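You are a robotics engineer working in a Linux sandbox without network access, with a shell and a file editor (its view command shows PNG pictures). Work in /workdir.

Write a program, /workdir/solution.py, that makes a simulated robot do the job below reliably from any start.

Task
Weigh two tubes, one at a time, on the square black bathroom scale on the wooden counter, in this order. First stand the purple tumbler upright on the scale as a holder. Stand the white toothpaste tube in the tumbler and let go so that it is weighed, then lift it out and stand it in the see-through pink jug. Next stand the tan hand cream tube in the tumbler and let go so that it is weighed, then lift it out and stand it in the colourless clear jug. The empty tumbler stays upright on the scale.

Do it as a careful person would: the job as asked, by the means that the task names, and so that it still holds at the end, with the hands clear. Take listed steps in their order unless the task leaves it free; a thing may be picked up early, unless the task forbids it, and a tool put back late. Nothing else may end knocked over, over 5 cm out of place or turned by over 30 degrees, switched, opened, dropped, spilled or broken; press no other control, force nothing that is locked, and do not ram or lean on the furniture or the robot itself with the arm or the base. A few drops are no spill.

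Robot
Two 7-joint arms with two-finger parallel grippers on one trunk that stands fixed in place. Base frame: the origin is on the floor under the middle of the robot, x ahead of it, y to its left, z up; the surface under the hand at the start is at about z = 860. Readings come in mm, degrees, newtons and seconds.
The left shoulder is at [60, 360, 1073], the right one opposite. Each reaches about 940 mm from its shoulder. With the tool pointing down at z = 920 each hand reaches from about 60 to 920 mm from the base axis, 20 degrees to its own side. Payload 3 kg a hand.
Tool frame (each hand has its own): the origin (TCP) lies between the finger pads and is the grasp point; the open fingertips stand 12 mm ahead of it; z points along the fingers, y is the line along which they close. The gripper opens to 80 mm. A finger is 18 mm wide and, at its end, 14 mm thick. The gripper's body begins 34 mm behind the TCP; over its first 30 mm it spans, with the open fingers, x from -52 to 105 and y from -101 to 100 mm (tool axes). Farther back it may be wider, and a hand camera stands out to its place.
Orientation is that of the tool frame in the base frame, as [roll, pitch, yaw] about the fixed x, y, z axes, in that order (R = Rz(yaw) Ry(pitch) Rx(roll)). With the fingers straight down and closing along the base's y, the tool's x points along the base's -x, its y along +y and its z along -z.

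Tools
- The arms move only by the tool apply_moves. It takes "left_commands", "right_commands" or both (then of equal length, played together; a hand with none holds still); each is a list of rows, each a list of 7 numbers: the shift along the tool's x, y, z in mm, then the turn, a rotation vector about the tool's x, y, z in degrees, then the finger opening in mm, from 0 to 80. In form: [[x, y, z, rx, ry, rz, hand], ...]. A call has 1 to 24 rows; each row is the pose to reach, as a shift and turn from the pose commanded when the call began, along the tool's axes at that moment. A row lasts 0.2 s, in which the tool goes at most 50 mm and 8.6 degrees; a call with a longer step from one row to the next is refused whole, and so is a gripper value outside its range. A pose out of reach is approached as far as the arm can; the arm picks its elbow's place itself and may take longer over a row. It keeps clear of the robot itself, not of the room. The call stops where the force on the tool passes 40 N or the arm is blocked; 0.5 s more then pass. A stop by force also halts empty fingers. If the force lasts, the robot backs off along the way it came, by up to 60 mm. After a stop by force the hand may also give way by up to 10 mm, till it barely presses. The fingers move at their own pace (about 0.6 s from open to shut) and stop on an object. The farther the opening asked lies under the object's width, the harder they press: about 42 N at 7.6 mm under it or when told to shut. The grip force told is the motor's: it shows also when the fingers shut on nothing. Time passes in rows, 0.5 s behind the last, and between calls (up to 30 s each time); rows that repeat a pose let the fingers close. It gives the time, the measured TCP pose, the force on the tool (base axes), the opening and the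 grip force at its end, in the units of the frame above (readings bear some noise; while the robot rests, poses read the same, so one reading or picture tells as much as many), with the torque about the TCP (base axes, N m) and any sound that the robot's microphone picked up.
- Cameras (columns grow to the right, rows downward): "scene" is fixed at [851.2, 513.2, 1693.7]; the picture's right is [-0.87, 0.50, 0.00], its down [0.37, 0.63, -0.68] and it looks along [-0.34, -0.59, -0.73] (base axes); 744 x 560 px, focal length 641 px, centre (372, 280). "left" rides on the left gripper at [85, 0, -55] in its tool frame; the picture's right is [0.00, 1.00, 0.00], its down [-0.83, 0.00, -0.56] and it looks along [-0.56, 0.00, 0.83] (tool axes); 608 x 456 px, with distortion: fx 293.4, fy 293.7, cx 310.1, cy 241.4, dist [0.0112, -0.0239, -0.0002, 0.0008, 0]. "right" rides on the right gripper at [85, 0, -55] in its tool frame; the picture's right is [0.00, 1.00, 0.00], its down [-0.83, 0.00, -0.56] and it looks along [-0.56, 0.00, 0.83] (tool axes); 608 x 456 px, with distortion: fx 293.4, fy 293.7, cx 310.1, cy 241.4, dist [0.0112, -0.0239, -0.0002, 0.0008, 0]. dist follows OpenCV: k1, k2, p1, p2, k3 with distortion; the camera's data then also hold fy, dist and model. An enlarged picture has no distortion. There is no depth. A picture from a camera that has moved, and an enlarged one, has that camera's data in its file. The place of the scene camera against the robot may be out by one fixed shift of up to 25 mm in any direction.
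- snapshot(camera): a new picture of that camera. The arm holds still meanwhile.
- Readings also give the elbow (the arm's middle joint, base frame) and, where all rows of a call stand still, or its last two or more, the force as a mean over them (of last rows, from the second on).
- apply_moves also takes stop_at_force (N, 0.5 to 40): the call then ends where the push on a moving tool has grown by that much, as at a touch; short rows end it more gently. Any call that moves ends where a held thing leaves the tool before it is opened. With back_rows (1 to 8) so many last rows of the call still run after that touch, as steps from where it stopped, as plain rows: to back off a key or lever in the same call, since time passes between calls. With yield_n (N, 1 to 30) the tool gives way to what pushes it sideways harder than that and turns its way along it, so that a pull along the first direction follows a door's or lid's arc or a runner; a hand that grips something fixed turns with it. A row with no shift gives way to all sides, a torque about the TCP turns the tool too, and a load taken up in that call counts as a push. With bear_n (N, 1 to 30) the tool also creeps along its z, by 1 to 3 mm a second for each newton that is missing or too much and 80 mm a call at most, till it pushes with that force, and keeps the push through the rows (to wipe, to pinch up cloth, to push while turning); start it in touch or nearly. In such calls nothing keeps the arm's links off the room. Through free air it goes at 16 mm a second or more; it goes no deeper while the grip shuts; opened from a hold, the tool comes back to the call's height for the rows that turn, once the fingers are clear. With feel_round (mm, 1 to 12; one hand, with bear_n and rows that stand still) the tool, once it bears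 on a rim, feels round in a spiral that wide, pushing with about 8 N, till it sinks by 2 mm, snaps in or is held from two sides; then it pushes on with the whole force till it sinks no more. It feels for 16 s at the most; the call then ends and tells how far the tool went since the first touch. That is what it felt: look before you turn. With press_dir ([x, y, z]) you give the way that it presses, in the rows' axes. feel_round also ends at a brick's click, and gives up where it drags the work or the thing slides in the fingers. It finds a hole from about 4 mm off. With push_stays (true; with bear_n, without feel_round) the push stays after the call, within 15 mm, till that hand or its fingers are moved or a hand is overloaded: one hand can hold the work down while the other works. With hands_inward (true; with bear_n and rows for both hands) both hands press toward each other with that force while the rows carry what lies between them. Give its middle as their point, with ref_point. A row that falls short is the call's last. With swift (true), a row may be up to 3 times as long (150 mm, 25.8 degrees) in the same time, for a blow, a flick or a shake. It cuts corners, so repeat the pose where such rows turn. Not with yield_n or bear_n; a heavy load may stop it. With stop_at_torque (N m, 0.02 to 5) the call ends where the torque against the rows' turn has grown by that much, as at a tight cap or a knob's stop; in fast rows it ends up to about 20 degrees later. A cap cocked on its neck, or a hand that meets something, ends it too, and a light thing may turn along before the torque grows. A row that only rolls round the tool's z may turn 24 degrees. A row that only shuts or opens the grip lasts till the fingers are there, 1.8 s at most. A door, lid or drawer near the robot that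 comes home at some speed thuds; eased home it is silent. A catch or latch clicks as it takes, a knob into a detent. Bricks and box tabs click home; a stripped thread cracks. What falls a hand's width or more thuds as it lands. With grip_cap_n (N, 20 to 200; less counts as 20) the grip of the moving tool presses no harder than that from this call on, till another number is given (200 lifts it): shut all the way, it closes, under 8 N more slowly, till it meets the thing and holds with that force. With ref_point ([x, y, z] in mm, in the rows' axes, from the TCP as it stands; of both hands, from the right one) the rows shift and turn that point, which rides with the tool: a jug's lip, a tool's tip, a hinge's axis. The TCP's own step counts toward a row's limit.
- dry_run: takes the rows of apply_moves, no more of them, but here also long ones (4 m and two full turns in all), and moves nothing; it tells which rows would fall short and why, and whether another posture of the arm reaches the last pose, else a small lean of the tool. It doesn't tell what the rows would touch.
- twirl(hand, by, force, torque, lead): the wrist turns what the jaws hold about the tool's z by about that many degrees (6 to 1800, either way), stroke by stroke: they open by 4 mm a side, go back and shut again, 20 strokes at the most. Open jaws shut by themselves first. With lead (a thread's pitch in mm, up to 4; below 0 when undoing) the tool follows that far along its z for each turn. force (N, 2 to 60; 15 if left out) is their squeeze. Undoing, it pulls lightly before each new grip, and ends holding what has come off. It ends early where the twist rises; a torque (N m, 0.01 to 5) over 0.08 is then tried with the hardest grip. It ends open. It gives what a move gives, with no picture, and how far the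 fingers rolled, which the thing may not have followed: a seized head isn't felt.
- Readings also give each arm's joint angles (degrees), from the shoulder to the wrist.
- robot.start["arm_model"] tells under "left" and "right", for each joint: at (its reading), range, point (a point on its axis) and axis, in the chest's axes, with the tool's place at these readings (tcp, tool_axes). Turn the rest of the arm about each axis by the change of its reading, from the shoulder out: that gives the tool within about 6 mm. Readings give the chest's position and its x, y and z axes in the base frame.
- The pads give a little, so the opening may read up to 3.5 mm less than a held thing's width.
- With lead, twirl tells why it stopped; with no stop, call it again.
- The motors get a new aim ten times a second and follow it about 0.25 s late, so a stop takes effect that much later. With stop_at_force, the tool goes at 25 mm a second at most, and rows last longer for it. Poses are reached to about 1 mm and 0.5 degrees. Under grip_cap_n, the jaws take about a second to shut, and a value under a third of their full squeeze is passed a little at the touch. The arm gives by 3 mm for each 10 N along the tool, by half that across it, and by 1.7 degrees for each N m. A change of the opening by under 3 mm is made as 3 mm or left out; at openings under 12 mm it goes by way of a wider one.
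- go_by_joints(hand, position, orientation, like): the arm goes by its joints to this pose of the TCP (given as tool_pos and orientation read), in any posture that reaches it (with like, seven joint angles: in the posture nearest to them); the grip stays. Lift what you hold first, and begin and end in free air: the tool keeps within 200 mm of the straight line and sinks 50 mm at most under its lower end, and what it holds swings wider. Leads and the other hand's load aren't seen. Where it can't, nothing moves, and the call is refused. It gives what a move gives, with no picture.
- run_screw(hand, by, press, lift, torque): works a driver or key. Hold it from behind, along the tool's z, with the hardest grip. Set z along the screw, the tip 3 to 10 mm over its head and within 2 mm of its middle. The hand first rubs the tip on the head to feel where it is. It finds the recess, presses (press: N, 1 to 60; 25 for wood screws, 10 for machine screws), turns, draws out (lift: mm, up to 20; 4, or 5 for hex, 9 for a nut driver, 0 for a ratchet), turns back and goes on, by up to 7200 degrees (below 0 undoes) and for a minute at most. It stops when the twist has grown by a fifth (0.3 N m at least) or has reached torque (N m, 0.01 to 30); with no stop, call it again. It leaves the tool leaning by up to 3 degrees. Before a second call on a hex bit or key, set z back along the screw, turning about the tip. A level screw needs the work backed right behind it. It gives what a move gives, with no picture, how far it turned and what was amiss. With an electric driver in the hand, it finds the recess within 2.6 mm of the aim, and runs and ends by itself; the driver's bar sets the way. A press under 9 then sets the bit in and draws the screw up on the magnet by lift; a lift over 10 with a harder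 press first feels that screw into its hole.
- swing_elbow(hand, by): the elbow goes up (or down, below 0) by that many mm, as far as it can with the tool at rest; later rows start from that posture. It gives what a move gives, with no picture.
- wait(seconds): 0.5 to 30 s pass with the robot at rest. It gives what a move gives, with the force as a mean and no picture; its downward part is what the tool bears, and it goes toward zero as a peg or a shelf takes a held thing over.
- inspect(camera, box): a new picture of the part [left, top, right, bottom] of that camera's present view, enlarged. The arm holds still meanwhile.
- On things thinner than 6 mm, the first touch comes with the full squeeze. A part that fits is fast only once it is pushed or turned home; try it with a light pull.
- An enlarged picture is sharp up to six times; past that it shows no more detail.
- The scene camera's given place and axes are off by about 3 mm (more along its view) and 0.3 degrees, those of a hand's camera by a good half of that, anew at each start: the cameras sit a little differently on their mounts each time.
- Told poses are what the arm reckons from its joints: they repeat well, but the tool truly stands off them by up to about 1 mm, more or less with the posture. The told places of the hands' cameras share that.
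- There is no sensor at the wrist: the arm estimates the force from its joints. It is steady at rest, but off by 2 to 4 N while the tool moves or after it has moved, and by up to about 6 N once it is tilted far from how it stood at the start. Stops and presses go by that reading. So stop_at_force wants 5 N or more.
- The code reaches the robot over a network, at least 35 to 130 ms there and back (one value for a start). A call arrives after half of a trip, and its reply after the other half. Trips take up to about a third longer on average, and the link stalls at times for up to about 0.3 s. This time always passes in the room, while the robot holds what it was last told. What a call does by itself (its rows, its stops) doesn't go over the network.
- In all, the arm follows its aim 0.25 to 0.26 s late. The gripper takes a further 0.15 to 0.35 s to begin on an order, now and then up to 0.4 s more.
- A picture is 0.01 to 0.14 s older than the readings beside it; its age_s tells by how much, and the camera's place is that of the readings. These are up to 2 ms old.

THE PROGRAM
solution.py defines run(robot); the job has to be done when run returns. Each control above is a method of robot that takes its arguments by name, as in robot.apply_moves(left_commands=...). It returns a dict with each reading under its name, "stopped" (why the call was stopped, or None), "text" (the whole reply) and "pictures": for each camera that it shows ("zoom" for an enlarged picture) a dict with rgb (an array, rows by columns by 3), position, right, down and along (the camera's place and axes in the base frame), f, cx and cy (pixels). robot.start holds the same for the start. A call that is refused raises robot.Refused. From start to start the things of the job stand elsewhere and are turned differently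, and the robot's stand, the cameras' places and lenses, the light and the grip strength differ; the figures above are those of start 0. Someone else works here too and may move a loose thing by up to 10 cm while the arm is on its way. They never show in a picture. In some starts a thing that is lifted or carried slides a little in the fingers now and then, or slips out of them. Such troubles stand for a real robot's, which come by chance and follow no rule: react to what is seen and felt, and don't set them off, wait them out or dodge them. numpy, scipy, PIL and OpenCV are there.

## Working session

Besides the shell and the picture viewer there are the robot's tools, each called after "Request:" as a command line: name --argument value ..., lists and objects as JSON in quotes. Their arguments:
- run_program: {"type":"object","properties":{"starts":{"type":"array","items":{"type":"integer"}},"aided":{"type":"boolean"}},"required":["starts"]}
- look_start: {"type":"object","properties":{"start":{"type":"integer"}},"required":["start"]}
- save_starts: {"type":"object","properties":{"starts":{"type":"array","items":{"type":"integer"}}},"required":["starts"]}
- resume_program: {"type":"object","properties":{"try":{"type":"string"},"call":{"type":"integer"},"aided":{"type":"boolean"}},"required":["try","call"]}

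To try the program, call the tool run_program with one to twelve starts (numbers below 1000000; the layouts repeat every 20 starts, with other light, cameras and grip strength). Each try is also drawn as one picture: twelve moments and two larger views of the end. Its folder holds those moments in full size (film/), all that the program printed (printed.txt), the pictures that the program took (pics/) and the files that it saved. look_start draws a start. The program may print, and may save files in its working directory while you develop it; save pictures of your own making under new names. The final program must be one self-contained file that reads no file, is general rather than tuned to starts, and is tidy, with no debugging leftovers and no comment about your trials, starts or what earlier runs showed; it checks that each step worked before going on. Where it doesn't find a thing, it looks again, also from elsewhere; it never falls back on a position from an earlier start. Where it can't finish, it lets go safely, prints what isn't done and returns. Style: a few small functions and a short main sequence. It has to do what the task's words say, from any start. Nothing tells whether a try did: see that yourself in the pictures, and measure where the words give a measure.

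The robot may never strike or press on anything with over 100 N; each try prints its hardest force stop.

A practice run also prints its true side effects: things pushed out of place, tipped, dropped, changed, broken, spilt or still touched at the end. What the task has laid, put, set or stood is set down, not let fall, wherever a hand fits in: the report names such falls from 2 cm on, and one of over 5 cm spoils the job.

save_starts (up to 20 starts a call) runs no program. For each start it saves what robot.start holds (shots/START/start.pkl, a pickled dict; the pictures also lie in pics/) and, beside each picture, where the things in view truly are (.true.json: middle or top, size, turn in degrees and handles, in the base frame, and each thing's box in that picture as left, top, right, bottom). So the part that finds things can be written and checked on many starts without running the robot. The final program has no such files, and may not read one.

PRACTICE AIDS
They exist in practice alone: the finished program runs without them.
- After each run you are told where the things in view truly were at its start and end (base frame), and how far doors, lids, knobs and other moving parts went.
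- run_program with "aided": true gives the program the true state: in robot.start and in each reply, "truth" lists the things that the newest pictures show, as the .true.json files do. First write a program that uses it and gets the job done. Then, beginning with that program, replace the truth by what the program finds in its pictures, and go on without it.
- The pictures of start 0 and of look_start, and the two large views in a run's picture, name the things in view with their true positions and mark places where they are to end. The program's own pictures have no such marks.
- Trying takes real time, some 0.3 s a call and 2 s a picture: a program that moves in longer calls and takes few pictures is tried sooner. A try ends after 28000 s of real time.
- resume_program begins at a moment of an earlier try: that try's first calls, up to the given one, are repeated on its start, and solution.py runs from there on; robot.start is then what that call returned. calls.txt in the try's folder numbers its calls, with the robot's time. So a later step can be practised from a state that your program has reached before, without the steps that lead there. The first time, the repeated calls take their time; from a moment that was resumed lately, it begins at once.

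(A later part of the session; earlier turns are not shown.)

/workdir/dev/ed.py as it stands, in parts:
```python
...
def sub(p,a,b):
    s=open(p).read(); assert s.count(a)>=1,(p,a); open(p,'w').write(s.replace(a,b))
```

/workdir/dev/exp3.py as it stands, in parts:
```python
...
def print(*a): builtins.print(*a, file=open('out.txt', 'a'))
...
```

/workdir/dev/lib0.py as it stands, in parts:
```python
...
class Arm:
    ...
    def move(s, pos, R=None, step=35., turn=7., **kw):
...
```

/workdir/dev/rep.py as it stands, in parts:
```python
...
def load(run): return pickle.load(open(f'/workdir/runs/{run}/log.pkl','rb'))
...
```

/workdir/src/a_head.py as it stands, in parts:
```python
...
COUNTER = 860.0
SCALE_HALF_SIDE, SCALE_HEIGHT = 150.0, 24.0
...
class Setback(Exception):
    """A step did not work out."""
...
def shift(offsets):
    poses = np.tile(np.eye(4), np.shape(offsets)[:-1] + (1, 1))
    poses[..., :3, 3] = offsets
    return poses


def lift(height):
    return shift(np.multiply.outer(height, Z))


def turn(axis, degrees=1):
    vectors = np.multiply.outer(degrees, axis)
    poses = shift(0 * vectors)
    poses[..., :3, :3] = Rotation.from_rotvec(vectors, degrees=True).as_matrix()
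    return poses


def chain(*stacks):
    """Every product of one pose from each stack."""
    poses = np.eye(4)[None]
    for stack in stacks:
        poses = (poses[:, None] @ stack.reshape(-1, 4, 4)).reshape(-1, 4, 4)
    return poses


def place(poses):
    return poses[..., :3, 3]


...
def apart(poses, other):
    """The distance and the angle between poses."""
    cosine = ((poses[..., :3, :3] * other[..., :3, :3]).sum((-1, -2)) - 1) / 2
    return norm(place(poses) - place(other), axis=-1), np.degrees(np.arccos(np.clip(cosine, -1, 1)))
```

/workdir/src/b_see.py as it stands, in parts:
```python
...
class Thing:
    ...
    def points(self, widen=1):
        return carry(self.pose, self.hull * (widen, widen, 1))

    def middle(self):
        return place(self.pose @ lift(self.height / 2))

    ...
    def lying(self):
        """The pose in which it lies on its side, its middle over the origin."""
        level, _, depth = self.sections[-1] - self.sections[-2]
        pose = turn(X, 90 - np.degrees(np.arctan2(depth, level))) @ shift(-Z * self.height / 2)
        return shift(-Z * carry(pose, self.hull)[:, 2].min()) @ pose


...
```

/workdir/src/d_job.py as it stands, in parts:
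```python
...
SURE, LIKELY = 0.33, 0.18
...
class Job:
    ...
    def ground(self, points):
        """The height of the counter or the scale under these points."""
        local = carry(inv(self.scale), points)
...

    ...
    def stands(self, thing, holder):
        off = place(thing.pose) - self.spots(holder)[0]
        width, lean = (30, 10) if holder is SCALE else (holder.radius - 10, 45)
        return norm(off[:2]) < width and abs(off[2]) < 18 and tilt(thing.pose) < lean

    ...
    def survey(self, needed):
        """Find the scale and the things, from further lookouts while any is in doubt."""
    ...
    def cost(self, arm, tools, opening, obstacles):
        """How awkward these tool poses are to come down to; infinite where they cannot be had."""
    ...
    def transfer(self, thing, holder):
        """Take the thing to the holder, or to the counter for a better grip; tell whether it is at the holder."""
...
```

```bash
cd /workdir && cat src/c_arm.py
```

```text
# ---------------------------------------------------------------- moving

DOWN = turn(Y, 180)
GENTLE_GRIP = 20
# Posts of the left hand (x, y, z, yaw, lean); those of the right hand mirror them.
PARKED = (430, 500, 1230, -70, 18)
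LOOKOUTS = ((430, 140, 1170, 0, 10), (610, 60, 1220, 0, -15), (600, 340, 1200, -30, -10))


def hand_boxes(opening):
    """Boxes (middle, half size) round the fingers, the gripper, its camera and the wrist."""
    side = opening / 2
    return np.array([[(0, side + 7, 0), (9, 7, 12)], [(0, -side - 7, 0), (9, 7, 12)],
                     [(0, side + 13, -24), (11, 13, 12)], [(0, -side - 13, -24), (11, 13, 12)],
                     [(0, 0, -47), (17, 101, 13)], [(0, 0, -85), (30, 101, 26)], [(-41, 0, -71), (11, 17, 22)],
                     [(93, 0, -71), (17, 20, 18)], [(55, 0, -92), (28, 12, 12)], [(0, 0, -190), (60, 60, 80)]])


def corners(boxes):
    return boxes[:, :1] + boxes[:, 1:] * grid([-1, 1], [-1, 1], [-1, 1])


def clearance(poses, boxes, points):
    """For each pose of the boxes, how far the nearest of the points lies outside them."""
    local = carry(np.float32(inv(poses)), np.float32(points))
    return np.min([(abs(local - middle) - half).max(-1).min(-1) for middle, half in np.float32(boxes)], 0)


class Arm:
    """One arm with its gripper and camera."""

    def __init__(self, robot, side):
        self.robot, self.side = robot, side
        self.sign = 1 if side == "left" else -1
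        self.shoulder = np.array([60, 360 * self.sign, 1073])
        self.opening, self.held, self.grip, self.rest = 80, None, None, None
        self.note(robot.start)
        self.lens, self.wood = View(robot.start["pictures"][side], wood=0), None
        self.mount = self.lens.camera @ self.pose

    def note(self, reply):
        position, orientation, joints, self.gap = (
            reply[f"{self.side}_{name}"] for name in ("tool_pos", "orientation", "joint angles", "opening"))
        self.posture = {"position": position, "orientation": orientation, "like": joints}
        self.pose = shift(position) @ turn(Rotation.from_euler("xyz", orientation, degrees=True).as_rotvec(True))

    def angles(self, poses):
        """Yaw, pitch and roll from fingers down, and how far the yaw is from the wrist's middle."""
        angles = Rotation.from_matrix((poses @ DOWN)[..., :3, :3]).as_euler("ZYX", degrees=True)
        out = place(poses) - self.shoulder
        middle = np.degrees(np.arctan2(out[..., 1], out[..., 0])) - 45 * self.sign
        twist = (angles[..., 0] - middle + 180) % 360 - 180
        angles[..., 0] = middle + twist
        return angles, abs(twist)

    def strain(self, poses):
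        """A cost that grows toward the ends of the arm's reach and of the wrist's turn."""
        along = poses[:, :3, 2]
        back = self.shoulder - place(poses) + 210 * along
        across = unit(back - along * (back * along).sum(1, keepdims=True))
        slack = np.minimum(702 - norm(back - 88 * across, axis=1), 2 * (160 - self.angles(poses)[1]))
        return np.where(slack > 0, np.maximum(80 - slack, 0) ** 2 / 200, np.inf)

    def path(self, goals, step, degrees):
        """Poses from here through the goals, the wrist turning within its range."""
        stops = [np.append(place(pose), self.angles(pose)[0]) for pose in (self.pose, *goals)]
        rows = []
        for start, end in zip(stops, stops[1:]):
            count = int(max(norm((end - start)[:3]) / step, abs(end - start)[3:].sum() / degrees)) + 1
            rows.extend(np.linspace(start, end, count + 1)[1:])
        rows = np.array(rows)
        return shift(rows[:, :3]) @ turn(Rotation.from_euler("ZYX", rows[:, 3:], degrees=True).as_rotvec(True)) @ DOWN

    def commands(self, poses):
        steps = inv(self.pose) @ poses
        turns = Rotation.from_matrix(steps[:, :3, :3]).as_rotvec(degrees=True)
        rows = np.column_stack([place(steps), turns, [self.opening] * len(steps)])
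        return {self.side + "_commands": rows.tolist()}

    def reaches(self, *goals):
        try:
            return "short" not in self.robot.dry_run(**self.commands(self.path(goals, 400, 60)))["text"]
        except self.robot.Refused:
            return False

    def send(self, poses, **options):
        reply = self.robot.apply_moves(**self.commands(poses), **options)
        self.note(reply)
        if self.held and (self.gap < 1.5 or "left the tool" in (reply["stopped"] or "")):
            thing, self.held = self.held, None
            thing.pose = None
            raise Setback(f"the {thing.name} slipped from the fingers")
        return not reply["stopped"]

    def feel(self, *goals, step=30, **options):
        """Go through the goals; tell whether the way was free."""
        poses = self.path(goals, step, 6)
        for part in np.array_split(poses, (len(poses) + 23) // 24):
            if not self.send(part, **options):
                return False
            if np.any(np.array(apart(self.pose, part[-1])) > (12, 3)):
                raise Setback(f"the {self.side} arm cannot reach that far")
        return True

    def move(self, *goals, **options):
        if not self.feel(*goals, **options):
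            raise Setback(f"the {self.side} hand met something")

    def jaws(self, opening):
        self.opening = opening
        self.send(np.array([self.pose] * 2), grip_cap_n=GENTLE_GRIP)

    def lower(self, goal):
        """Go down till the held thing bears; tell whether that was at about the goal's height."""
        if self.feel(lift(14) @ goal, step=6, stop_at_force=8):
            self.feel(lift(-10) @ goal, step=1.5, stop_at_force=5)
        return self.pose[2, 3] - goal[2, 3] < 18

    def let_go(self):
        thing, self.held = self.held, None
        self.jaws(opening_for(thing, self.grip))
        self.move(lift(thing.points()[:, 2].max() + 60 - self.pose[2, 3]) @ self.pose, step=15)

    def parts(self):
        return [carry(self.pose, box) for box in corners(hand_boxes(self.gap))]

    def look(self, hands, target=None):
        """A view from the hand's camera, enlarged round the target if that is far off and in sight."""
        if target is not None:
            seen = carry(self.mount @ inv(self.pose), target[None])[0]
            middle, size = self.lens.pixels(seen), np.array(self.lens.depth.shape[::-1])
            if seen[2] > 300 and np.all((middle > 0) & (middle < size)):
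                half = size * 90 / seen[2]
                box = np.int32([*np.maximum(middle - half, 0), *np.minimum(middle + half, size)])
                reply = self.robot.inspect(camera=self.side, box=box.tolist())
                return View(reply["pictures"]["zoom"], hands, self.wood)
        view = View(self.robot.snapshot(camera=self.side)["pictures"][self.side], hands, self.wood)
        self.wood = view.wood
        return view

    def go_to(self, post):
        """Go to a post, high over everything."""
        x, y, z, yaw, lean = post
        goal = shift([x, y * self.sign, z]) @ turn(Z, yaw * self.sign) @ turn(Y, 180 - lean)
        if apart(self.pose, goal)[0] > 5:
            self.move(lift(max(1110 - self.pose[2, 3], 0)) @ self.pose, goal, step=40)

    def park(self):
        """Go out of the way, and unwind the joints into the posture that they first had there."""
        with suppress(Setback):
            self.go_to(PARKED)
        self.rest = self.rest or self.posture
        if self.pose[2, 3] > 1100 and abs(np.subtract(self.posture["like"], self.rest["like"])).max() > 30:
            with suppress(self.robot.Refused):
                self.note(self.robot.go_by_joints(hand=self.side, **self.rest))
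        self.go_to(PARKED)
```

```bash
cd /workdir && cat src/d_job.py; cat build.sh; cat dev/debug.py; cat dev/ed.py
```

```text
# ---------------------------------------------------------------- the job

SURE, LIKELY = 0.33, 0.18
SCALE, BENCH, ASIDE = "scale", "upright on the counter", "flat on the counter"


def opening_for(thing, grip):
    """How far to open the fingers round a thing: only a little for the faces of a tube's flat end."""
    return 36 if thing.cap and abs(grip[1, 1]) > 0.7 else 80


class Job:
    """What is known of the things on the counter, and the steps that move them."""

    def __init__(self, robot, tumbler, jugs, tubes):
        self.tumbler, self.jugs, self.things, self.scale = tumbler, jugs, [tumbler, *jugs, *tubes], None
        self.arms, self.refused, self.setbacks = [Arm(robot, "left"), Arm(robot, "right")], robot.Refused, 0

    def others(self, thing):
        return [t for t in self.things if t is not thing and t.pose is not None]

    def ground(self, points):
        """The height of the counter or the scale under these points."""
        local = carry(inv(self.scale), points)
        return COUNTER + SCALE_HEIGHT * (abs(local[..., :2]).max(-1) < SCALE_HALF_SIDE + 5)

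    def spots(self, holder):
        """Where a thing's foot may be set down in or on the holder."""
        if holder is SCALE:
            way = (self.arms[0].shoulder - place(self.scale)) * (1, 1, 0)
            return place(self.scale)[None] + unit(way) * np.clip(norm(way) - 790, 0, 118)
        if holder in (BENCH, ASIDE):
            return place(self.scale) + grid(range(-70, 60, 40), range(220, 600, 40), [-SCALE_HEIGHT])
        return place(holder.pose)[None] + Z * VESSEL_FLOOR

    def stands(self, thing, holder):
        off = place(thing.pose) - self.spots(holder)[0]
        width, lean = (30, 10) if holder is SCALE else (holder.radius - 10, 45)
        return norm(off[:2]) < width and abs(off[2]) < 18 and tilt(thing.pose) < lean

    def ready(self, holder):
        return holder is not self.tumbler or self.stands(holder, SCALE)

    def guesses(self, thing):
        """Families of poses in which the thing may rest, each with its freedom."""
        spots = grid(range(400, 900, 9), range(-560, 480, 9), [0])
        spots[:, 2] = self.ground(spots)
        for other in self.others(thing) if thing.cap else ():
            spots = spots[norm((spots - other.middle())[:, :2], axis=1) > other.radius + 8]
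        spins = turn(Z, range(0, 180, 30) if thing.cap else 0)
        jugs = np.array([jug.pose for jug in self.jugs if thing.cap and jug.pose is not None])
        floors = chain(jugs, shift(grid(range(-27, 28, 9), range(-27, 28, 9), [VESSEL_FLOOR])))
        yield chain(np.concatenate([shift(spots), floors]), spins), LEVEL
        if thing.cap and self.tumbler.pose is not None:
            yield chain(self.tumbler.pose, lift(VESSEL_FLOOR), turn(Z, range(0, 180, 5))), FIXED
        if len(jugs):
            slants = [shift([-lean * 0.7, 0, 5 + lean * 0.25]) @ turn(Y, lean) for lean in range(7, 45, 7)]
            yield chain(jugs, turn(Z, range(0, 360, 15)), np.array(slants), spins), FREE
        yield chain(shift(spots), turn(Z, range(0, 360, 15)), thing.lying()), FREE

    def find(self, thing, views):
        """Search the whole counter for the thing; tell the quality of the best match."""
        for view in views:
            view.cover(self.others(thing))
        best = 0
        for guesses, freedom in self.guesses(thing):
            pose, quality = search(thing, guesses, views, freedom)
            if quality > max(best, LIKELY):
                thing.pose, best = pose, quality
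            if best > SURE:
                break
        return best

    def in_tumbler(self, thing, pose):
        if not thing.cap or self.tumbler.pose is None:
            return False
        local = place(inv(self.tumbler.pose) @ pose)
        return norm(local[:2]) < 35 and local[2] < 50

    def survey(self, needed):
        """Find the scale and the things, from further lookouts while any is in doubt."""
        views, found = [], dict.fromkeys(sorted(self.things, key=lambda t: bool(t.cap) and t not in needed), 0)
        for arm in self.arms:
            arm.park()
            arm.jaws(80)
        for lookout in LOOKOUTS:
            for arm in self.arms:
                for post in (lookout, PARKED):
                    arm.go_to(post)
                    views.append(arm.look(arm.parts()))
            if self.scale is None:
                self.scale = find_scale(views)
            if self.scale is not None:
                found = {thing: best if best > SURE else self.find(thing, views) for thing, best in found.items()}
            if min(found.values()) > SURE:
                break
        unseen = [SCALE] if self.scale is None else [t.name for t in found if t in needed and not found[t]]
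        if unseen:
            raise Setback("I cannot see the " + " or the ".join(unseen))

    def track(self, thing, views, span=24, freedom=LEVEL):
        """Find the thing again near where it was; tell whether it was found."""
        if self.in_tumbler(thing, thing.pose):
            before = self.tumbler.pose
            if not self.track(self.tumbler, views):
                return False
            if apart(before, self.tumbler.pose)[0] > 8:
                thing.pose = shift(place(self.tumbler.pose - before)) @ thing.pose
            span, freedom = 0, FIXED
        for view in views:
            view.cover(self.others(thing))
        steps = range(-span, span + 1, 6)
        spins = turn(Z, range(-90, 90, 30) if span and thing.cap and tilt(thing.pose) < 30 else 0)
        guesses = chain(shift(grid(steps, steps, [0])), about(place(thing.pose), spins), thing.pose)
        pose, quality = search(thing, guesses, views, freedom, tries=3)
        if quality > LIKELY:
            thing.pose = pose
        return quality > LIKELY

    def look(self, thing=None):
        """A view from each hand, of the thing if one is given."""
        hands = [part for arm in self.arms for part in arm.parts()]
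        return [arm.look(hands, thing and thing.middle()) for arm in self.arms]

    def cost(self, arm, tools, opening, obstacles):
        """How awkward these tool poses are to come down to; infinite where they cannot be had."""
        boxes = np.vstack([hand_boxes(opening), [[(0, 0, 0), (9, opening / 2, 12)]]])
        cost = arm.strain(tools) + arm.strain(lift(130) @ tools)
        points = carry(tools, corners(boxes[2:-1]).reshape(-1, 3))
        behind = points[..., 0] > self.scale[0, 3] + SCALE_HALF_SIDE + 50
        cost[(points[..., 2] < self.ground(points) + 4 + 300 * behind).any(1)] = np.inf
        for other in obstacles:
            viable = np.isfinite(cost)
            room = np.min([clearance(lift(up) @ tools[viable], boxes, other.points()) for up in (0, 30, 60)], 0)
            cost[viable] += np.where(room > 0, np.maximum(30 - room, 0) ** 2 / 20, np.inf)
        return cost

    def top_grasps(self, thing, depths, spins):
        """Tool poses that grip a standing thing by its top, the grips they give, and what each costs."""
        grips = chain(lift(thing.height - np.array(depths)), turn(Z, spins), turn(Y, 180 - np.arange(-24, 33, 8)))
        return thing.pose @ grips, grips, 15 * (1 - grips[:, 2, 2] ** 2)

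    def side_grasps(self, thing):
        """The same for a fallen thing, which the fingers square and centre as they shut."""
        share, skew, lean, side, off = grid([0.1, 0.25, 0.4, 0.55, 0.7] + [0.86] * (not thing.cap), range(-30, 31, 15),
                                            range(-44, 45, 11), [0, 180], [-14, 0, 14] if thing.cap else [0]).T
        middles = place(thing.pose @ lift(share * thing.height))
        heading = np.degrees(np.arctan2(thing.pose[1, 2], thing.pose[0, 2]))
        square = shift(middles) @ turn(Z, heading) @ turn(Y, 180 + lean) @ turn(Z, side)
        tools = about(middles, turn(Z, skew)) @ square @ shift(np.outer(off, Y))
        tips = carry(tools, corners(hand_boxes(80)[:2]).reshape(-1, 3))
        up = np.maximum(self.ground(tips) + 2 - tips[..., 2], 2).max(1)
        shallow = (tips[..., 2].min(1) + up - middles[:, 2]) / thing.size(share * thing.height)[1]
        extra = np.where(shallow < 0.6, abs(skew) + abs(off) + 40 * abs(share - 0.4) + 60 * shallow.clip(0), np.inf)
        return lift(up) @ tools, inv(thing.pose) @ lift(up) @ square, extra

    def grasps(self, thing, holder):
        """The sets of grasps that suit the thing and the holder."""
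        if thing.fallen():
            tools, grips, extra = self.side_grasps(thing)
            upright = np.where(grips[:, 2, 2] < -0.25, 15 * grips[:, 2, 2], np.inf)
            yield tools, grips, extra if holder is ASIDE else extra + upright
        elif thing.cap:
            yield self.top_grasps(thing, [np.clip(thing.height - 119, 6, 14)], [0, 180])
            if holder is BENCH:
                tools, grips, extra = self.top_grasps(thing, [-3, 6, 14], [90, 270])
                yield tools, grips, extra + 30
        else:
            yield self.top_grasps(thing, [11], range(0, 360, 15))

    def placings(self, arm, thing, grip, holder):
        """Costs and tool poses that set the thing, held in this grip, down at the holder: the best first."""
        spots, step, costs = self.spots(holder), 10, 0
        if holder in (BENCH, ASIDE):
            taken = np.vstack([other.points() for other in self.others(thing)])
            room = np.minimum(norm(spots[:, None, :2] - taken[:, :2], axis=-1).min(1),
                              spots[:, 1] - self.scale[1, 3] - SCALE_HALF_SIDE)
            roomy = np.argsort(-room)[:15]
            spots, step, costs = spots[roomy], 30, np.repeat(np.maximum(140 - room[roomy], 0) ** 2 / 100, 12)
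        spins = turn(Z, np.degrees(np.arctan2(thing.pose[1, 0], thing.pose[0, 0])) + np.arange(0, 360, step))
        poses = chain(shift(spots), spins, thing.lying() if holder is ASIDE else np.eye(4))
        distance, angle = apart(poses, thing.pose)
        obstacles = [other for other in self.others(thing) if other is not holder]
        costs += self.cost(arm, poses @ grip, opening_for(thing, grip), obstacles) + distance / 50 + angle / 15
        # For the next grip, a lying thing's top should face the robot, and a weighed tube's edge the far arm.
        costs += 40 * poses[:, 0, 2]
        if holder is self.tumbler:
            costs += 60 * (poses[:, :3, 1] @ unit(spots[0] - self.arms[0].shoulder)) ** 2
        return [(costs[i], poses[i] @ grip) for i in costs.argsort() if np.isfinite(costs[i])]

    def plan(self, thing, holder):
        """The arm, its pose on the thing and its grip by which to take the thing to the holder, or None."""
        options = []
        for tools, grips, extra in self.grasps(thing, holder):
            opening = opening_for(thing, grips[0])
            extra[clearance(tools, hand_boxes(opening), thing.points()) < 0] = np.inf
            extra += RANDOM.uniform(0, 8 * self.setbacks, len(extra))
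            for arm in self.arms:
                costs = self.cost(arm, tools, opening, self.others(thing)) + extra
                options += [(costs[i] + cost, arm, tools[i], grips[i], goal)
                            for i in costs.argsort()[:16] if np.isfinite(costs[i])
                            for cost, goal in self.placings(arm, thing, grips[i], holder)[:3]]
        for _, arm, tool, grip, goal in sorted(options, key=lambda option: option[0])[:40]:
            self.arms[arm is self.arms[0]].park()
            if arm.reaches(lift(100) @ tool, tool, lift(100) @ goal, goal):
                return arm, inv(thing.pose) @ tool, grip
        return None

    def room(self, arm, way):
        """For each pose of a way, how far the hand and its load stay from things, their handles and the ground."""
        points = np.vstack([other.points(widen) for other in self.others(arm.held) for widen in (1, 1.3, 1.6)])
        room = clearance(way, hand_boxes(arm.gap), points)
        if not arm.held:
            return room
        loads, half = way @ inv(arm.grip), (arm.held.radius, arm.held.radius, arm.held.height / 2)
        hull = carry(loads, arm.held.hull)
        return np.min([room, clearance(loads, [[half * Z, half]], points), (hull[..., 2] - self.ground(hull)).min(1)], 0)

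    def travel(self, arm, goal):
        """Go up, over and down to the goal; a load goes round other things and no higher than it must."""
        if norm((goal - arm.pose)[:2, 3]) < 20 and apart(arm.pose, goal)[1] < 10:
            return arm.move(goal, step=15)
        way = np.array([arm.pose, *arm.path([goal], 20 if arm.held else 35, 5.5)])
        if arm.held:
            bow = np.outer(np.sin(np.linspace(0, np.pi, len(way))), unit(np.cross(place(goal - arm.pose), Z)))
            way = min((shift(bow * size) @ way for size in range(-100, 101, 20)), key=lambda w: self.risk(arm, w))
            way[1:-1, 2, 3] = way[:, 2, 3].min()
        rise = np.max([(self.room(arm, lift(up) @ way) < 15) * (up + 10) for up in range(0, 220, 10)], 0)
        levels = maximum_filter1d(way[:, 2, 3] + rise, 3)
        way[:, 2, 3] = np.minimum(np.maximum.accumulate(levels), np.maximum.accumulate(levels[::-1])[::-1])
        return arm.move(*way, goal, step=25 if arm.held else 40)

    def risk(self, arm, way):
        """A cost for the length of a way and for carrying a load near other things or the counter's edge."""
        track = place(way)[:, :2]
        cost = norm(np.diff(track, axis=0), axis=1).sum()
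        cost += np.maximum(self.scale[0, 3] - 70 - track[:, 0], 0).sum()
        for other in self.others(arm.held):
            room = norm(track - other.pose[:2, 3], axis=1) - other.radius
            cost += np.maximum(70 - room, 0).sum() * (room[[0, -1]].min() > 0)
        return cost

    def pick(self, thing, arm, approach, grip):
        """Come down on the thing, looking at it on the way, and grip it."""
        arm.jaws(opening_for(thing, grip))
        for height in (60, 26, 26, 26):
            tool, up = thing.pose @ approach, Z if thing.fallen() else thing.pose[:3, 2]
            self.travel(arm, shift(up * (((thing.points() - place(tool)) @ up).max() + height)) @ tool)
            seen = self.track(thing, self.look(thing))
            distance, angle = apart(tool, thing.pose @ approach)
            if not seen or distance > 20 or angle > 25:
                raise Setback(f"the {thing.name} is not where it was")
            if height < 60 and distance < 4:
                break
        arm.move(thing.pose @ approach, step=6, stop_at_force=8)
        arm.jaws(0)
        width = 2 * thing.size(grip[2, 3])[int(abs(grip[1, 1]) > 0.7)]
        if not max(0.5 * width, 1.5) < arm.gap < width + 14:
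            arm.jaws(opening_for(thing, grip))
            raise Setback(f"the fingers missed the {thing.name}")
        arm.held, arm.grip = thing, grip

    def aim(self, arm, holder):
        """The tool pose that stands the held thing at the holder."""
        arm.held.pose = arm.pose @ inv(arm.grip)
        for _, goal in self.placings(arm, arm.held, arm.grip, holder)[:40]:
            if arm.reaches(lift(100) @ goal, goal):
                return goal
        raise Setback(f"there is no room to set the {arm.held.name} down")

    def put(self, arm, holder):
        """Carry the held thing over the holder, aim by sight, lower it until it bears and let go."""
        thing, vessel = arm.held, isinstance(holder, Thing)
        rise = lift(holder.height + 20 if vessel else 25)
        goal = self.aim(arm, holder)
        for _ in range(6):
            self.travel(arm, rise @ goal)
            thing.pose = arm.pose @ inv(arm.grip)
            views = self.look(thing)
            self.track(thing, views, span=0, freedom=FREE)
            arm.grip = inv(thing.pose) @ arm.pose
            if vessel and not (self.track(holder, views, span=108) and self.ready(holder)):
                raise Setback(f"the {holder.name} is not where it was")
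            goal = self.aim(arm, holder)
            if norm((goal @ inv(arm.grip) - thing.pose)[:2, 3]) < 6:
                arm.move(rise @ goal)
                if arm.lower(goal):
                    thing.pose = goal @ inv(arm.grip)
                    return arm.let_go()
        raise Setback(f"the {thing.name} would not go down")

    def transfer(self, thing, holder):
        """Take the thing to the holder, or to the counter for a better grip; tell whether it is at the holder."""
        goals = [holder, BENCH] if not thing.fallen() else [BENCH, ASIDE] if thing.cap else [holder, BENCH, ASIDE]
        for goal in goals:
            plan = self.plan(thing, goal)
            if plan:
                self.pick(thing, *plan)
                self.put(plan[0], goal)
                if not self.track(thing, self.look(thing)) or goal is holder and not self.stands(thing, holder):
                    raise Setback(f"the {thing.name} did not stay where it was put")
                return goal is holder
        raise Setback(f"there is no way to grip the {thing.name}")

    def withdraw(self):
        """Set down what is held, on a free part of the counter if that can be done, and park both hands."""
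        for arm in sorted(self.arms, key=lambda arm: not arm.held):
            with suppress(Setback, self.refused):
                if arm.held:
                    self.put(arm, BENCH if arm.grip[2, 2] < -0.2 else ASIDE)
            with suppress(Setback, self.refused):
                if arm.held:
                    arm.feel(lift(COUNTER - arm.pose[2, 3]) @ arm.pose, step=3, stop_at_force=5)
                    arm.let_go()
            arm.jaws(max(arm.opening, 36))
            arm.park()

    def stand(self, thing, holder):
        """Stand the thing in or on the holder, looking round afresh after each setback."""
        self.setbacks, lost = 0, False
        for _ in range(12):
            try:
                if lost:
                    self.withdraw()
                    self.survey({thing, holder, self.tumbler})
                    lost = False
                if not self.ready(holder):
                    self.transfer(self.tumbler, SCALE)
                elif self.setbacks > 3 and self.stands(thing, holder) or self.transfer(thing, holder):
                    return
            except (Setback, self.refused) as setback:
                print(f"Looking again: {setback}.")
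                self.setbacks, lost = self.setbacks + 1, True
        raise Setback(f"the {thing.name} does not stand in or on the {getattr(holder, 'name', holder)}")


def run(robot):
    tumbler = Thing("tumbler", [(0, 23, 23), (8, 26, 26), (104, 30, 30)], "purple")
    toothpaste = Thing("toothpaste", [(0, 17.5, 17.5), (18, 17.5, 17.5), (20, 18.5, 18.5), (150, 27, 0.7)],
                       "white", "teal")
    cream = Thing("hand cream", [(0, 17, 17), (18, 17, 17), (20, 19, 19), (125, 27, 0.7)], "tan", "brown")
    pink = Thing("pink jug", [(0, 47, 47), (114, 63.5, 63.5)], "pink")
    clear = Thing("clear jug", [(0, 39, 39), (113, 53.5, 53.5)], "clear")
    job = Job(robot, tumbler, (pink, clear), (toothpaste, cream))
    try:
        job.survey(job.things)
        job.stand(tumbler, SCALE)
        for tube, jug in ((toothpaste, pink), (cream, clear)):
            job.stand(tube, tumbler)
            robot.wait(seconds=3)
            job.stand(tube, jug)
        job.survey({tumbler})
        for thing, holder in ((tumbler, SCALE), (toothpaste, pink), (cream, clear)):
            if not job.stands(thing, holder):
                job.stand(thing, holder)
        print("Done.")
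    except (Setback, robot.Refused) as setback:
        print(f"Not done: {setback}.")
    with suppress(Setback, robot.Refused):
        job.withdraw()
#!/bin/bash
cd /workdir; cat src/[a-d]_*.py "$@" > solution.py; python -c "import ast;ast.parse(open('solution.py').read())" && wc -l solution.py


# ======== development wrapper
import pickle as _pk, builtins as _bi, time as _time, traceback as _tb
_LOG = dict(views=[], events=[]); _T = {}; _S = dict(t=0); _COLLECT = False
_NAME = {'tumbler': 'tumbler', 'toothpaste': 'toothpaste tube', 'hand cream': 'hand cream tube', 'pink jug': 'pink', 'clear jug': 'clear'}
_HT = {'tumbler': 104, 'toothpaste tube': 150, 'hand cream tube': 125, 'pink': 114, 'clear': 113}
def _p(*a): _bi.print(f"{_S['t']:6.1f}", *a, file=open('out.txt', 'a'))
def print(*a): _bi.print(*a); _p('##', *a)
class _Proxy:
    def __init__(s, r): s.r = r; s.start = r.start; s.Refused = r.Refused; s.up(r.start)
    def up(s, r):
        _S['t'] = r.get('time', _S['t'])
        for t in r.get('truth') or []:
            n = t['name']
            if n == 'water mug': n = 'pink' if t['size'][1] > 115 else 'clear'
            _T[n] = t
    def __getattr__(s, k):
        def f(**kw):
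            if k == 'apply_moves' and _S.get('drop') and 'stop_at_force' not in kw:
                (key, rows), = [(a, b) for a, b in kw.items() if a.endswith('_commands')]
                if rows[0][6] == 0 and len(rows) > 3:
                    n = int(_S.pop('drop') * len(rows)); rows = [r[:6] + [0 if i < n else 80] for i, r in enumerate(rows)][:n + 4]
                    s.r.apply_moves(**{key: rows}); kw = {key: [[0] * 7] * 4}; _p('DROP', n, len(rows))
            r = getattr(s.r, k)(**kw); s.up(r)
            if r.get('stopped'): _p('   stop', r['stopped'][:70], r.get('left_tool_pos') if 'left_commands' in kw else r.get('right_tool_pos'))
            if k == 'go_by_joints': _p('   by joints', kw['hand'], r.get(kw['hand'] + '_joint angles'))
            if k == 'dry_run' and 'short' in r['text']: _p('   dry', r['text'][:150])
            elif 'out of reach' in r['text']: _p('   reach', [l for l in r['text'].split('\n') if 'out of reach' in l][0][:150])
            return r
        return f
_vi = View.__init__
def _vinit(s, pic, hands=(), wood=None):
    _vi(s, pic, hands, wood); s.id = len(_LOG['views']); _LOG['views'].append((pic, hands, s.wood))
View.__init__ = _vinit
def _err(thing, pose):
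    t = _T.get(_NAME[thing.name])
    if not t: return ''
    c = np.array(t['centre'], float); y = np.radians(t['yaw'])
    if 'jug' in thing.name: c[:2] -= 18.3 * np.array([np.cos(y), np.sin(y)])
    d = place(pose @ lift(thing.height / 2)) - c
    yaw = (np.degrees(np.arctan2(pose[1, 0], pose[0, 0])) - t['yaw'] + 90) % 180 - 90
    return f"err {d[0]:.1f} {d[1]:.1f} {d[2]:.1f}" + (f" yaw {yaw:.0f}" if thing.cap else '') + f" tilt {tilt(pose):.1f}/{t.get('tilt')} true {c.astype(int)}"
_search = search
def search(thing, guesses, views, free, tries=6):
    t0 = _time.time(); pose, q = _search(thing, guesses, views, free, tries)
    _p(f"   see {thing.name} n{len(guesses)} v{views[0].id}+{len(views)} {'free' if free is FREE else 'fix' if free is FIXED else ''} q{q:.2f}", _err(thing, pose), f"{_time.time()-t0:.0f}s")
    t = _T.get(_NAME[thing.name])
    if _COLLECT and t and t.get('tilt', 0) < 4:
        c = np.array(t['centre'], float); y = np.radians(t['yaw'])
        if 'jug' in thing.name: c[:2] -= 18.3 * np.array([np.cos(y), np.sin(y)])
        ref = thing.pose if thing.pose is not None else pose
        y0 = np.degrees(np.arctan2(ref[1, 0], ref[0, 0]))
        return shift(c) @ turn(Z, y0 + ((t['yaw'] - y0 + 90) % 180 - 90) * bool(thing.cap)) @ lift(-thing.height / 2), 0.5
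    return pose, q
def _wrap(cls, name, show):
    f = getattr(cls, name)
    def g(s, *a, **k):
        pre = show(s, *a, **k); r = f(s, *a, **k)
        if pre: pre(r)
        return r
    setattr(cls, name, g)
def _ev(kind):
    def show(s, thing, views, **k):
        _LOG['events'].append(dict(kind=kind, name=thing.name, poses={t.name: t.pose for t in s.things}, views=[v.id for v in views], k=k, truth=dict(_T), scale=s.scale,
                                   held={a.side: (a.held.name, a.pose, a.grip) for a in s.arms if a.held}))
    return show
_wrap(Job, 'track', _ev('track')); _wrap(Job, 'find', _ev('find'))
_wrap(Job, 'plan', lambda s, t, h: lambda r: _p('plan', t.name, '->', getattr(h, 'name', h), r and (r[0].side, place(t.pose @ r[1]).round(), r[0].angles(t.pose @ r[1])[0].round())))
_wrap(Job, 'aim', lambda s, a, h: lambda r: _p('aim', a.held.name, '->', getattr(h, 'name', h), place(r).round(), a.angles(r)[0].round(), 'gap', a.gap))
_wrap(Arm, 'lower', lambda s, g: lambda r: _p('lower', r, f"{s.pose[2,3]-g[2,3]:.1f}", 'gap', s.gap, _T.get(_NAME[s.held.name], {}).get('foot_top_z')))
_wrap(Job, 'pick', lambda s, t, a, *r: lambda r: _p('picked', t.name, 'gap', a.gap, _err(t, a.pose @ inv(a.grip))))
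_DROPS = {}
def _arm_drop(s, arm, holder):
    key = (arm.held.name, getattr(holder, 'name', holder))
    if key in _DROPS: _S['drop'] = _DROPS.pop(key)
_wrap(Job, 'put', _arm_drop)
_run = run
def run(robot):
    try: _run(_Proxy(robot))
    except Exception: _p(_tb.format_exc()); raise
    finally: _pk.dump(_LOG, open('log.pkl', 'wb'))
A,B,C,D,G=['/workdir/'+p for p in('src/a_head.py','src/b_see.py','src/c_arm.py','src/d_job.py','dev/debug.py')]
def sub(p,a,b):
    s=open(p).read(); assert s.count(a)>=1,(p,a); open(p,'w').write(s.replace(a,b))
```

View /workdir/start0/pics/000_scene.png

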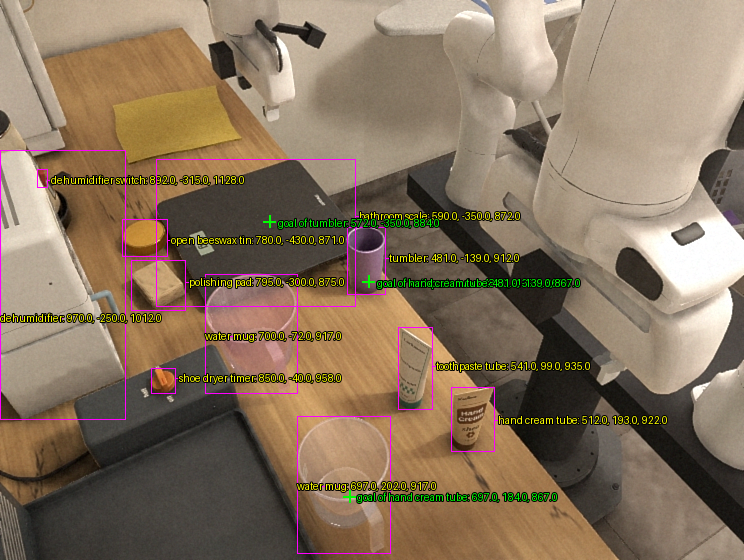

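```bash
cd /workdir && ls; ls runs | tail -30; python - <<'E'
import json,glob
for s in range(20):
    f=glob.glob(f'shots/{s}/pics/*scene*.true.json')
    if not f: print(s,'none'); continue
    d=json.load(open(f[0]))
    T=d if isinstance(d,list) else d.get('things') or d
    print(s,[(t['name'][:9],[int(v) for v in t.get('centre',[])],[int(v) for v in t['size']] if s==0 else '',int(t.get('yaw',0))) for t in T])
E
```

```text
build.sh
dev
old
pics
runs
shots
solution.py
src
src_v1
start0
view
008_start2
008_start5
008_start8
009_start1
009_start3
009_start4
009_start6
010_start20
010_start21
010_start23
010_start27
010_start29
010_start30
010_start32
010_start33
011_start23
012_start23
013_start23
014_start41
014_start43
014_start44
014_start46
014_start55
014_start58
015_start62
015_start65
015_start68
015_start71
015_start76
015_start79Traceback (most recent call last):
  File "<stdin>", line 7, in <module>
KeyError: 'size'
```

```bash
cd /workdir && python - <<'E'
import json,glob
for s in range(20):
    seen={}
    for f in glob.glob(f'shots/{s}/pics/*.true.json'):
        d=json.load(open(f))
        T=d if isinstance(d,list) else d.get('things') or d
        for t in T:
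            if 'size' in t and 'centre' in t: seen[t['name']+str(int(t['size'][1])) if 'mug' in t['name'] else t['name']]=t
    sc=seen['bathroom scale']['centre']
    print(s,[int(v) for v in sc[:2]],[(n[:8],int(t['centre'][0]-sc[0]),int(t['centre'][1]-sc[1]),[int(v) for v in t['size']] if s<3 else '',int(t.get('yaw',0))) for n,t in seen.items() if n!='bathroom scale' and (s<3 or n[:4] in('labe','open','poli'))])
E
```

```text
0 [590, -350] [('tumbler', -109, 211, [62, 60, 104], 87), ('toothpas', -49, 449, [54, 38, 150], 109), ('water mu', 110, 278, [164, 125, 114], 90), ('hand cre', -78, 543, [54, 38, 125], 163), ('water mu', 107, 552, [144, 105, 113], 89), ('open bee', 190, -80, [76, 76, 22], -90), ('dehumidi', 380, 100, [200, 150, 305], -90), ('label pr', 50, 760, [100, 130, 40], -90)]
1 [690, -300] [('tumbler', -35, 209, [62, 60, 104], -80), ('toothpas', -20, 408, [54, 38, 150], -101), ('water mu', 110, 278, [164, 125, 114], 90), ('hand cre', -103, 487, [54, 38, 125], -47), ('water mu', 34, 557, [144, 105, 113], 90)]
2 [640, -300] [('tumbler', -42, 261, [62, 60, 104], 12), ('toothpas', -120, 380, [54, 38, 150], -123), ('water mu', 110, 278, [164, 125, 114], 90), ('hand cre', -57, 514, [54, 38, 125], -116), ('water mu', 70, 504, [144, 105, 113], -116), ('open bee', 190, -80, [76, 76, 22], -90), ('dehumidi', 380, 100, [200, 150, 305], -90)]
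3 [640, -250] [('label pr', 50, 760, '', -90), ('open bee', 190, -80, '', -90)]
4 [690, -300] []
5 [690, -350] [('label pr', 50, 760, '', -90)]
6 [690, -300] [('open bee', 190, -80, '', -90)]
7 [640, -350] []
8 [640, -300] [('label pr', 50, 760, '', -90)]Traceback (most recent call last):
  File "<stdin>", line 9, in <module>
KeyError: 'bathroom scale'
```

```bash
cd /workdir/dev && python - <<'E'
from ed import *
sub(D,'''        """Find the scale and the things, from further lookouts while any is in doubt."""''','''        """Find the scale and the things, from further lookouts while any is in doubt; tell which are beyond doubt."""''')
sub(D,'''            raise Setback("I cannot see the " + " or the ".join(unseen))
''','''            raise Setback("I cannot see the " + " or the ".join(unseen))
        return [thing for thing in found if found[thing] > SURE]
''')
sub(D,'''        self.setbacks, lost = 0, False
''','''        self.setbacks, lost, sure = 0, False, []
''')
sub(D,'''                    self.survey({thing, holder, self.tumbler})
                    lost = False
''','''                    sure, lost = self.survey({thing, holder, self.tumbler}), False
''')
sub(D,'''elif self.setbacks > 3 and self.stands(thing, holder) or self.transfer(thing, holder):''','''elif self.setbacks > 3 and thing in sure and self.stands(thing, holder) or self.transfer(thing, holder):''')
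sub(C,'''        if apart(self.pose, goal)[0] > 5:
            self.move(lift(max(1110 - self.pose[2, 3], 0)) @ self.pose, goal, step=40)
''','''        if self.pose[2, 3] < HIGH:
            with suppress(Setback):
                self.move(lift(HIGH + 10 - self.pose[2, 3]) @ self.pose, step=40)
        if apart(self.pose, goal)[0] > 5:
            self.move(goal, step=40)
''')
sub(C,'self.pose[2, 3] > 1100 and','self.pose[2, 3] > HIGH and')
sub(C,'GENTLE_GRIP = 20\n','GENTLE_GRIP, HIGH = 20, COUNTER + 240\n')
sub(D,'''        spins = turn(Z, np.degrees(np.arctan2(thing.pose[1, 0], thing.pose[0, 0])) + np.arange(0, 360, step))
        poses = chain(shift(spots), spins, thing.lying() if holder is ASIDE else np.eye(4))
''','''        if holder is ASIDE:
            rest = shift(-np.append(thing.middle()[:2], thing.points()[:, 2].min())) @ thing.pose
        else:
            rest = turn(Z, np.degrees(np.arctan2(thing.pose[1, 0], thing.pose[0, 0])))
        poses = chain(shift(spots), turn(Z, range(0, 360, step)), rest)
''')
sub(D,'''        behind = points[..., 0] > self.scale[0, 3] + SCALE_HALF_SIDE + 50
        cost[(points[..., 2] < self.ground(points) + 4 + 300 * behind).any(1)] = np.inf
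''','''        # Tall appliances stand behind the free part of the counter, and low ones at its left end.
        ahead, left, _ = (points - place(self.scale)).T
        clutter = np.maximum(300 * (ahead > SCALE_HALF_SIDE + 50), 50 * (left > 680)).T
        cost[(points[..., 2] < self.ground(points) + 4 + clutter).any(1)] = np.inf
''')
E
cd /workdir && cat dev/cover.py dev/flow.py && ./build.sh dev/debug.py && (time python dev/flow.py | tail -25)
```

```text
"""offline: share of lying poses for which a plan exists"""
from rep import *
import rep, multiprocessing as mp, collections
cv2.setNumThreads(1)
class R:
    class Refused(Exception): pass
    def __init__(s,st): s.start=st
Arm.reaches=lambda s,*g: True
Arm.park=lambda s: None
ST={s:(st,T) for s,st,T in starts()}
def scene(s,stage):
    st,T=ST[s];TH=things()
    for t in TH.values(): t.pose=truepose(T,t)
    job=Job(R(st),TH['tumbler'],(TH['pink jug'],TH['clear jug']),(TH['toothpaste'],TH['hand cream']))
    sc=T.get('bathroom scale',dict(centre=[640,-300]));job.scale=shift([*sc['centre'][:2],884.])
    steps=[('tumbler',SCALE),('toothpaste',TH['tumbler']),('toothpaste',TH['pink jug']),('hand cream',TH['tumbler']),('hand cream',TH['clear jug'])]
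    for n,h in steps[:stage]: TH[n].pose=shift(job.spots(h)[0]-place(TH[n].pose))@TH[n].pose
    return job,TH[steps[stage][0]],steps[stage][1]
def sample(seed):
    rg=np.random.default_rng(seed);s=seed%20;stage=int(rg.integers(5));job,th,h=scene(s,stage)
    a,b=place(th.pose).copy(),job.spots(h)[0]
    while True:
        c=a+(b-a)*rg.uniform()**2+rg.normal(size=3)*(55,55,0);c[2]=job.ground(c[None])[0]
        th.pose=shift(c)@turn(Z,rg.uniform(0,360))@th.lying();p=th.points()
        if (p[:,2]<job.ground(p)-1).any() or c[0]<job.scale[0,3]-140 or p[:,0].max()>job.scale[0,3]+200: continue
        if all(norm(p[:,:2]-o.pose[:2,3],axis=1).min()>o.sections[1,1] for o in job.others(th)): break
    return job,th,h,s,stage
def one(seed):
    job,th,h,s,stage=sample(seed);t0=time.time();res='none'
    for g in (h,BENCH,ASIDE)[bool(th.cap):]:
        p=job.plan(th,g)
        if p:
            res='direct' if g is not ASIDE else 'aside'
            if g is ASIDE:
                arm,ap,grip=p;th0=th.pose;th.pose=job.placings(arm,th,grip,g)[0][1]@inv(grip)
                if not job.plan(th,BENCH): res='aside-stuck'
                th.pose=th0
            break
    return seed,s,stage,res,(th.middle()-place(job.scale))[:2].round().tolist(),round(np.degrees(np.arctan2(th.pose[1,2],th.pose[0,2]))),round(time.time()-t0)
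if __name__=='__main__':
    Rr=mp.Pool(2).map(one,range(int(sys.argv[1]),int(sys.argv[2])),1)
    print(collections.Counter(r[3] for r in Rr),'time',np.mean([r[-1] for r in Rr]))
    for r in Rr:
        if r[3]!='direct': print(r)
"""offline: the normal flow on all layouts"""
from cover import *
def one(s):
    job,_,_=scene(s,0);T={t.name:t for t in job.things};out=[]
    for n,h in [('tumbler',SCALE),('toothpaste',T['tumbler']),('toothpaste',T['pink jug']),('hand cream',T['tumbler']),('hand cream',T['clear jug'])]:
        th=T[n];p=job.plan(th,h)
        if not p: out.append('NONE');th.pose=shift(job.spots(h)[0]);continue
        arm,ap,grip=p;tool=th.pose@ap;c,goal=job.placings(arm,th,grip,h)[0];a,b=arm.angles(tool)[0],arm.angles(goal)[0]
        out.append(f"{arm.side[0]} {a[0]:4.0f}>{b[0]:4.0f} l{a[1]:3.0f} s{arm.strain(np.array([tool,goal,lift(130)@goal,lift(130)@tool])).max():3.0f}");th.pose=goal@inv(grip)
    return s,out
if __name__=='__main__':
    for s,o in mp.Pool(2).map(one,range(20),1): print(f'{s:2d}',' | '.join(o))
892 solution.py
 0 r   12>  12 l -0 s  0 | r  109> 129 l -8 s  0 | r  -51> -21 l -8 s  2 | r  -17> -47 l-24 s  1 | l  -47> -47 l-32 s  1
 1 r   10>  10 l -0 s  0 | r   79> 129 l-32 s  2 | r  -51>  19 l-32 s  4 | l  -47> -47 l-32 s  1 | l  -47> -47 l-32 s  1
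 2 r   42>  42 l -0 s  0 | r   57> 127 l -0 s  0 | r  127> 187 l 24 s  1 | r   64> 134 l-32 s  0 | l  -46> -46 l-32 s  1
 3 r   86>  86 l -0 s  0 | r   88> 128 l -8 s  0 | l  -52> -52 l-32 s  2 | l    6> -44 l-32 s  1 | l  -44> -44 l-32 s  1
 4 r   18>  18 l -0 s  0 | r   44> 134 l -8 s  0 | r  -46>  14 l-32 s  4 | r  195> 135 l 16 s  0 | l  -45> -45 l-32 s  1
 5 r  -25> -25 l -0 s  0 | r  165> 135 l 24 s  3 | r  -45>   5 l-32 s  1 | r   27> -43 l-32 s  1 | l  -43> -43 l-32 s 14
 6 r   90>  90 l -0 s  0 | r   65> 135 l -8 s  0 | l  -45> -45 l-32 s  3 | r   63> 133 l-24 s  0 | l  -47> -47 l-32 s  1
 7 r   57>  57 l -0 s  0 | r    4> -46 l -0 s  0 | r  134> 164 l 24 s  0 | r   46> 126 l -0 s  0 | l  -54> -54 l-32 s  2
 8 r   12>  12 l -8 s  0 | r  126> 126 l -0 s  0 | r  -54>   6 l-24 s  1 | r    4> -46 l-16 s  0 | l  -46> -46 l-32 s  1
 9 r   69>  69 l -0 s  0 | r   79> 129 l -0 s  0 | r  129> 189 l 24 s  1 | l   14> -46 l-32 s  1 | l  -46> -46 l-32 s  1
10 r   52>  52 l -0 s  0 | r  -11> -51 l -0 s  0 | r  129> 189 l 24 s  1 | l  -61> -51 l-32 s  1 | l  -51> -51 l-32 s  1
11 r   46>  46 l-24 s  0 | r  163> 133 l  8 s  0 | r  133> 183 l 16 s  1 | l   -2> -52 l-32 s  1 | l  -52> -52 l-32 s  1
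12 r   20>  20 l -0 s  0 | r   85> 125 l -8 s  0 | r  125> 165 l 16 s  0 | l  -80> -50 l-32 s  1 | l  -50> -50 l-32 s  1
13 r  127> 127 l -0 s  0 | r    5> -45 l-16 s  0 | l  -45> -25 l-32 s  7 | l  -45> -45 l-32 s  1 | l  -45> -45 l-32 s  1
14 r   77>  77 l-16 s  0 | r  134> 134 l -0 s  0 | l  -46> -46 l-32 s  2 | r   52> 132 l-16 s  0 | l  -48> -48 l-32 s  1
15 r   78>  78 l -8 s  0 | r   35> -45 l  0 s  0 | r  135> 135 l -0 s  4 | r  143> 133 l  8 s  2 | l  -47> -47 l-32 s  1
16 r  -34> -34 l 24 s  2 | r   38> -42 l -8 s  0 | l  -42> -42 l-32 s  3 | l   -1> -41 l-32 s  2 | l  -41> -41 l-32 s  2
17 r   89>  89 l-24 s  0 | r   57> 127 l -0 s  0 | r  127> 177 l 24 s  0 | l   -8> -48 l-32 s  1 | l  -48> -48 l-32 s  1
18 r  148> 148 l -0 s  0 | r   40> 130 l -0 s  0 | r  130> 170 l 24 s  1 | r   16> -44 l-32 s  9 | l  -44> -44 l-32 s 14
19 r   98>  98 l-32 s  0 | r   74> 134 l -0 s  0 | r  134> 174 l 24 s  0 | r   59> 129 l-16 s  0 | l  -51> -51 l-32 s  1
real	0m31.499s
user	0m59.162s
sys	0m0.430s
```

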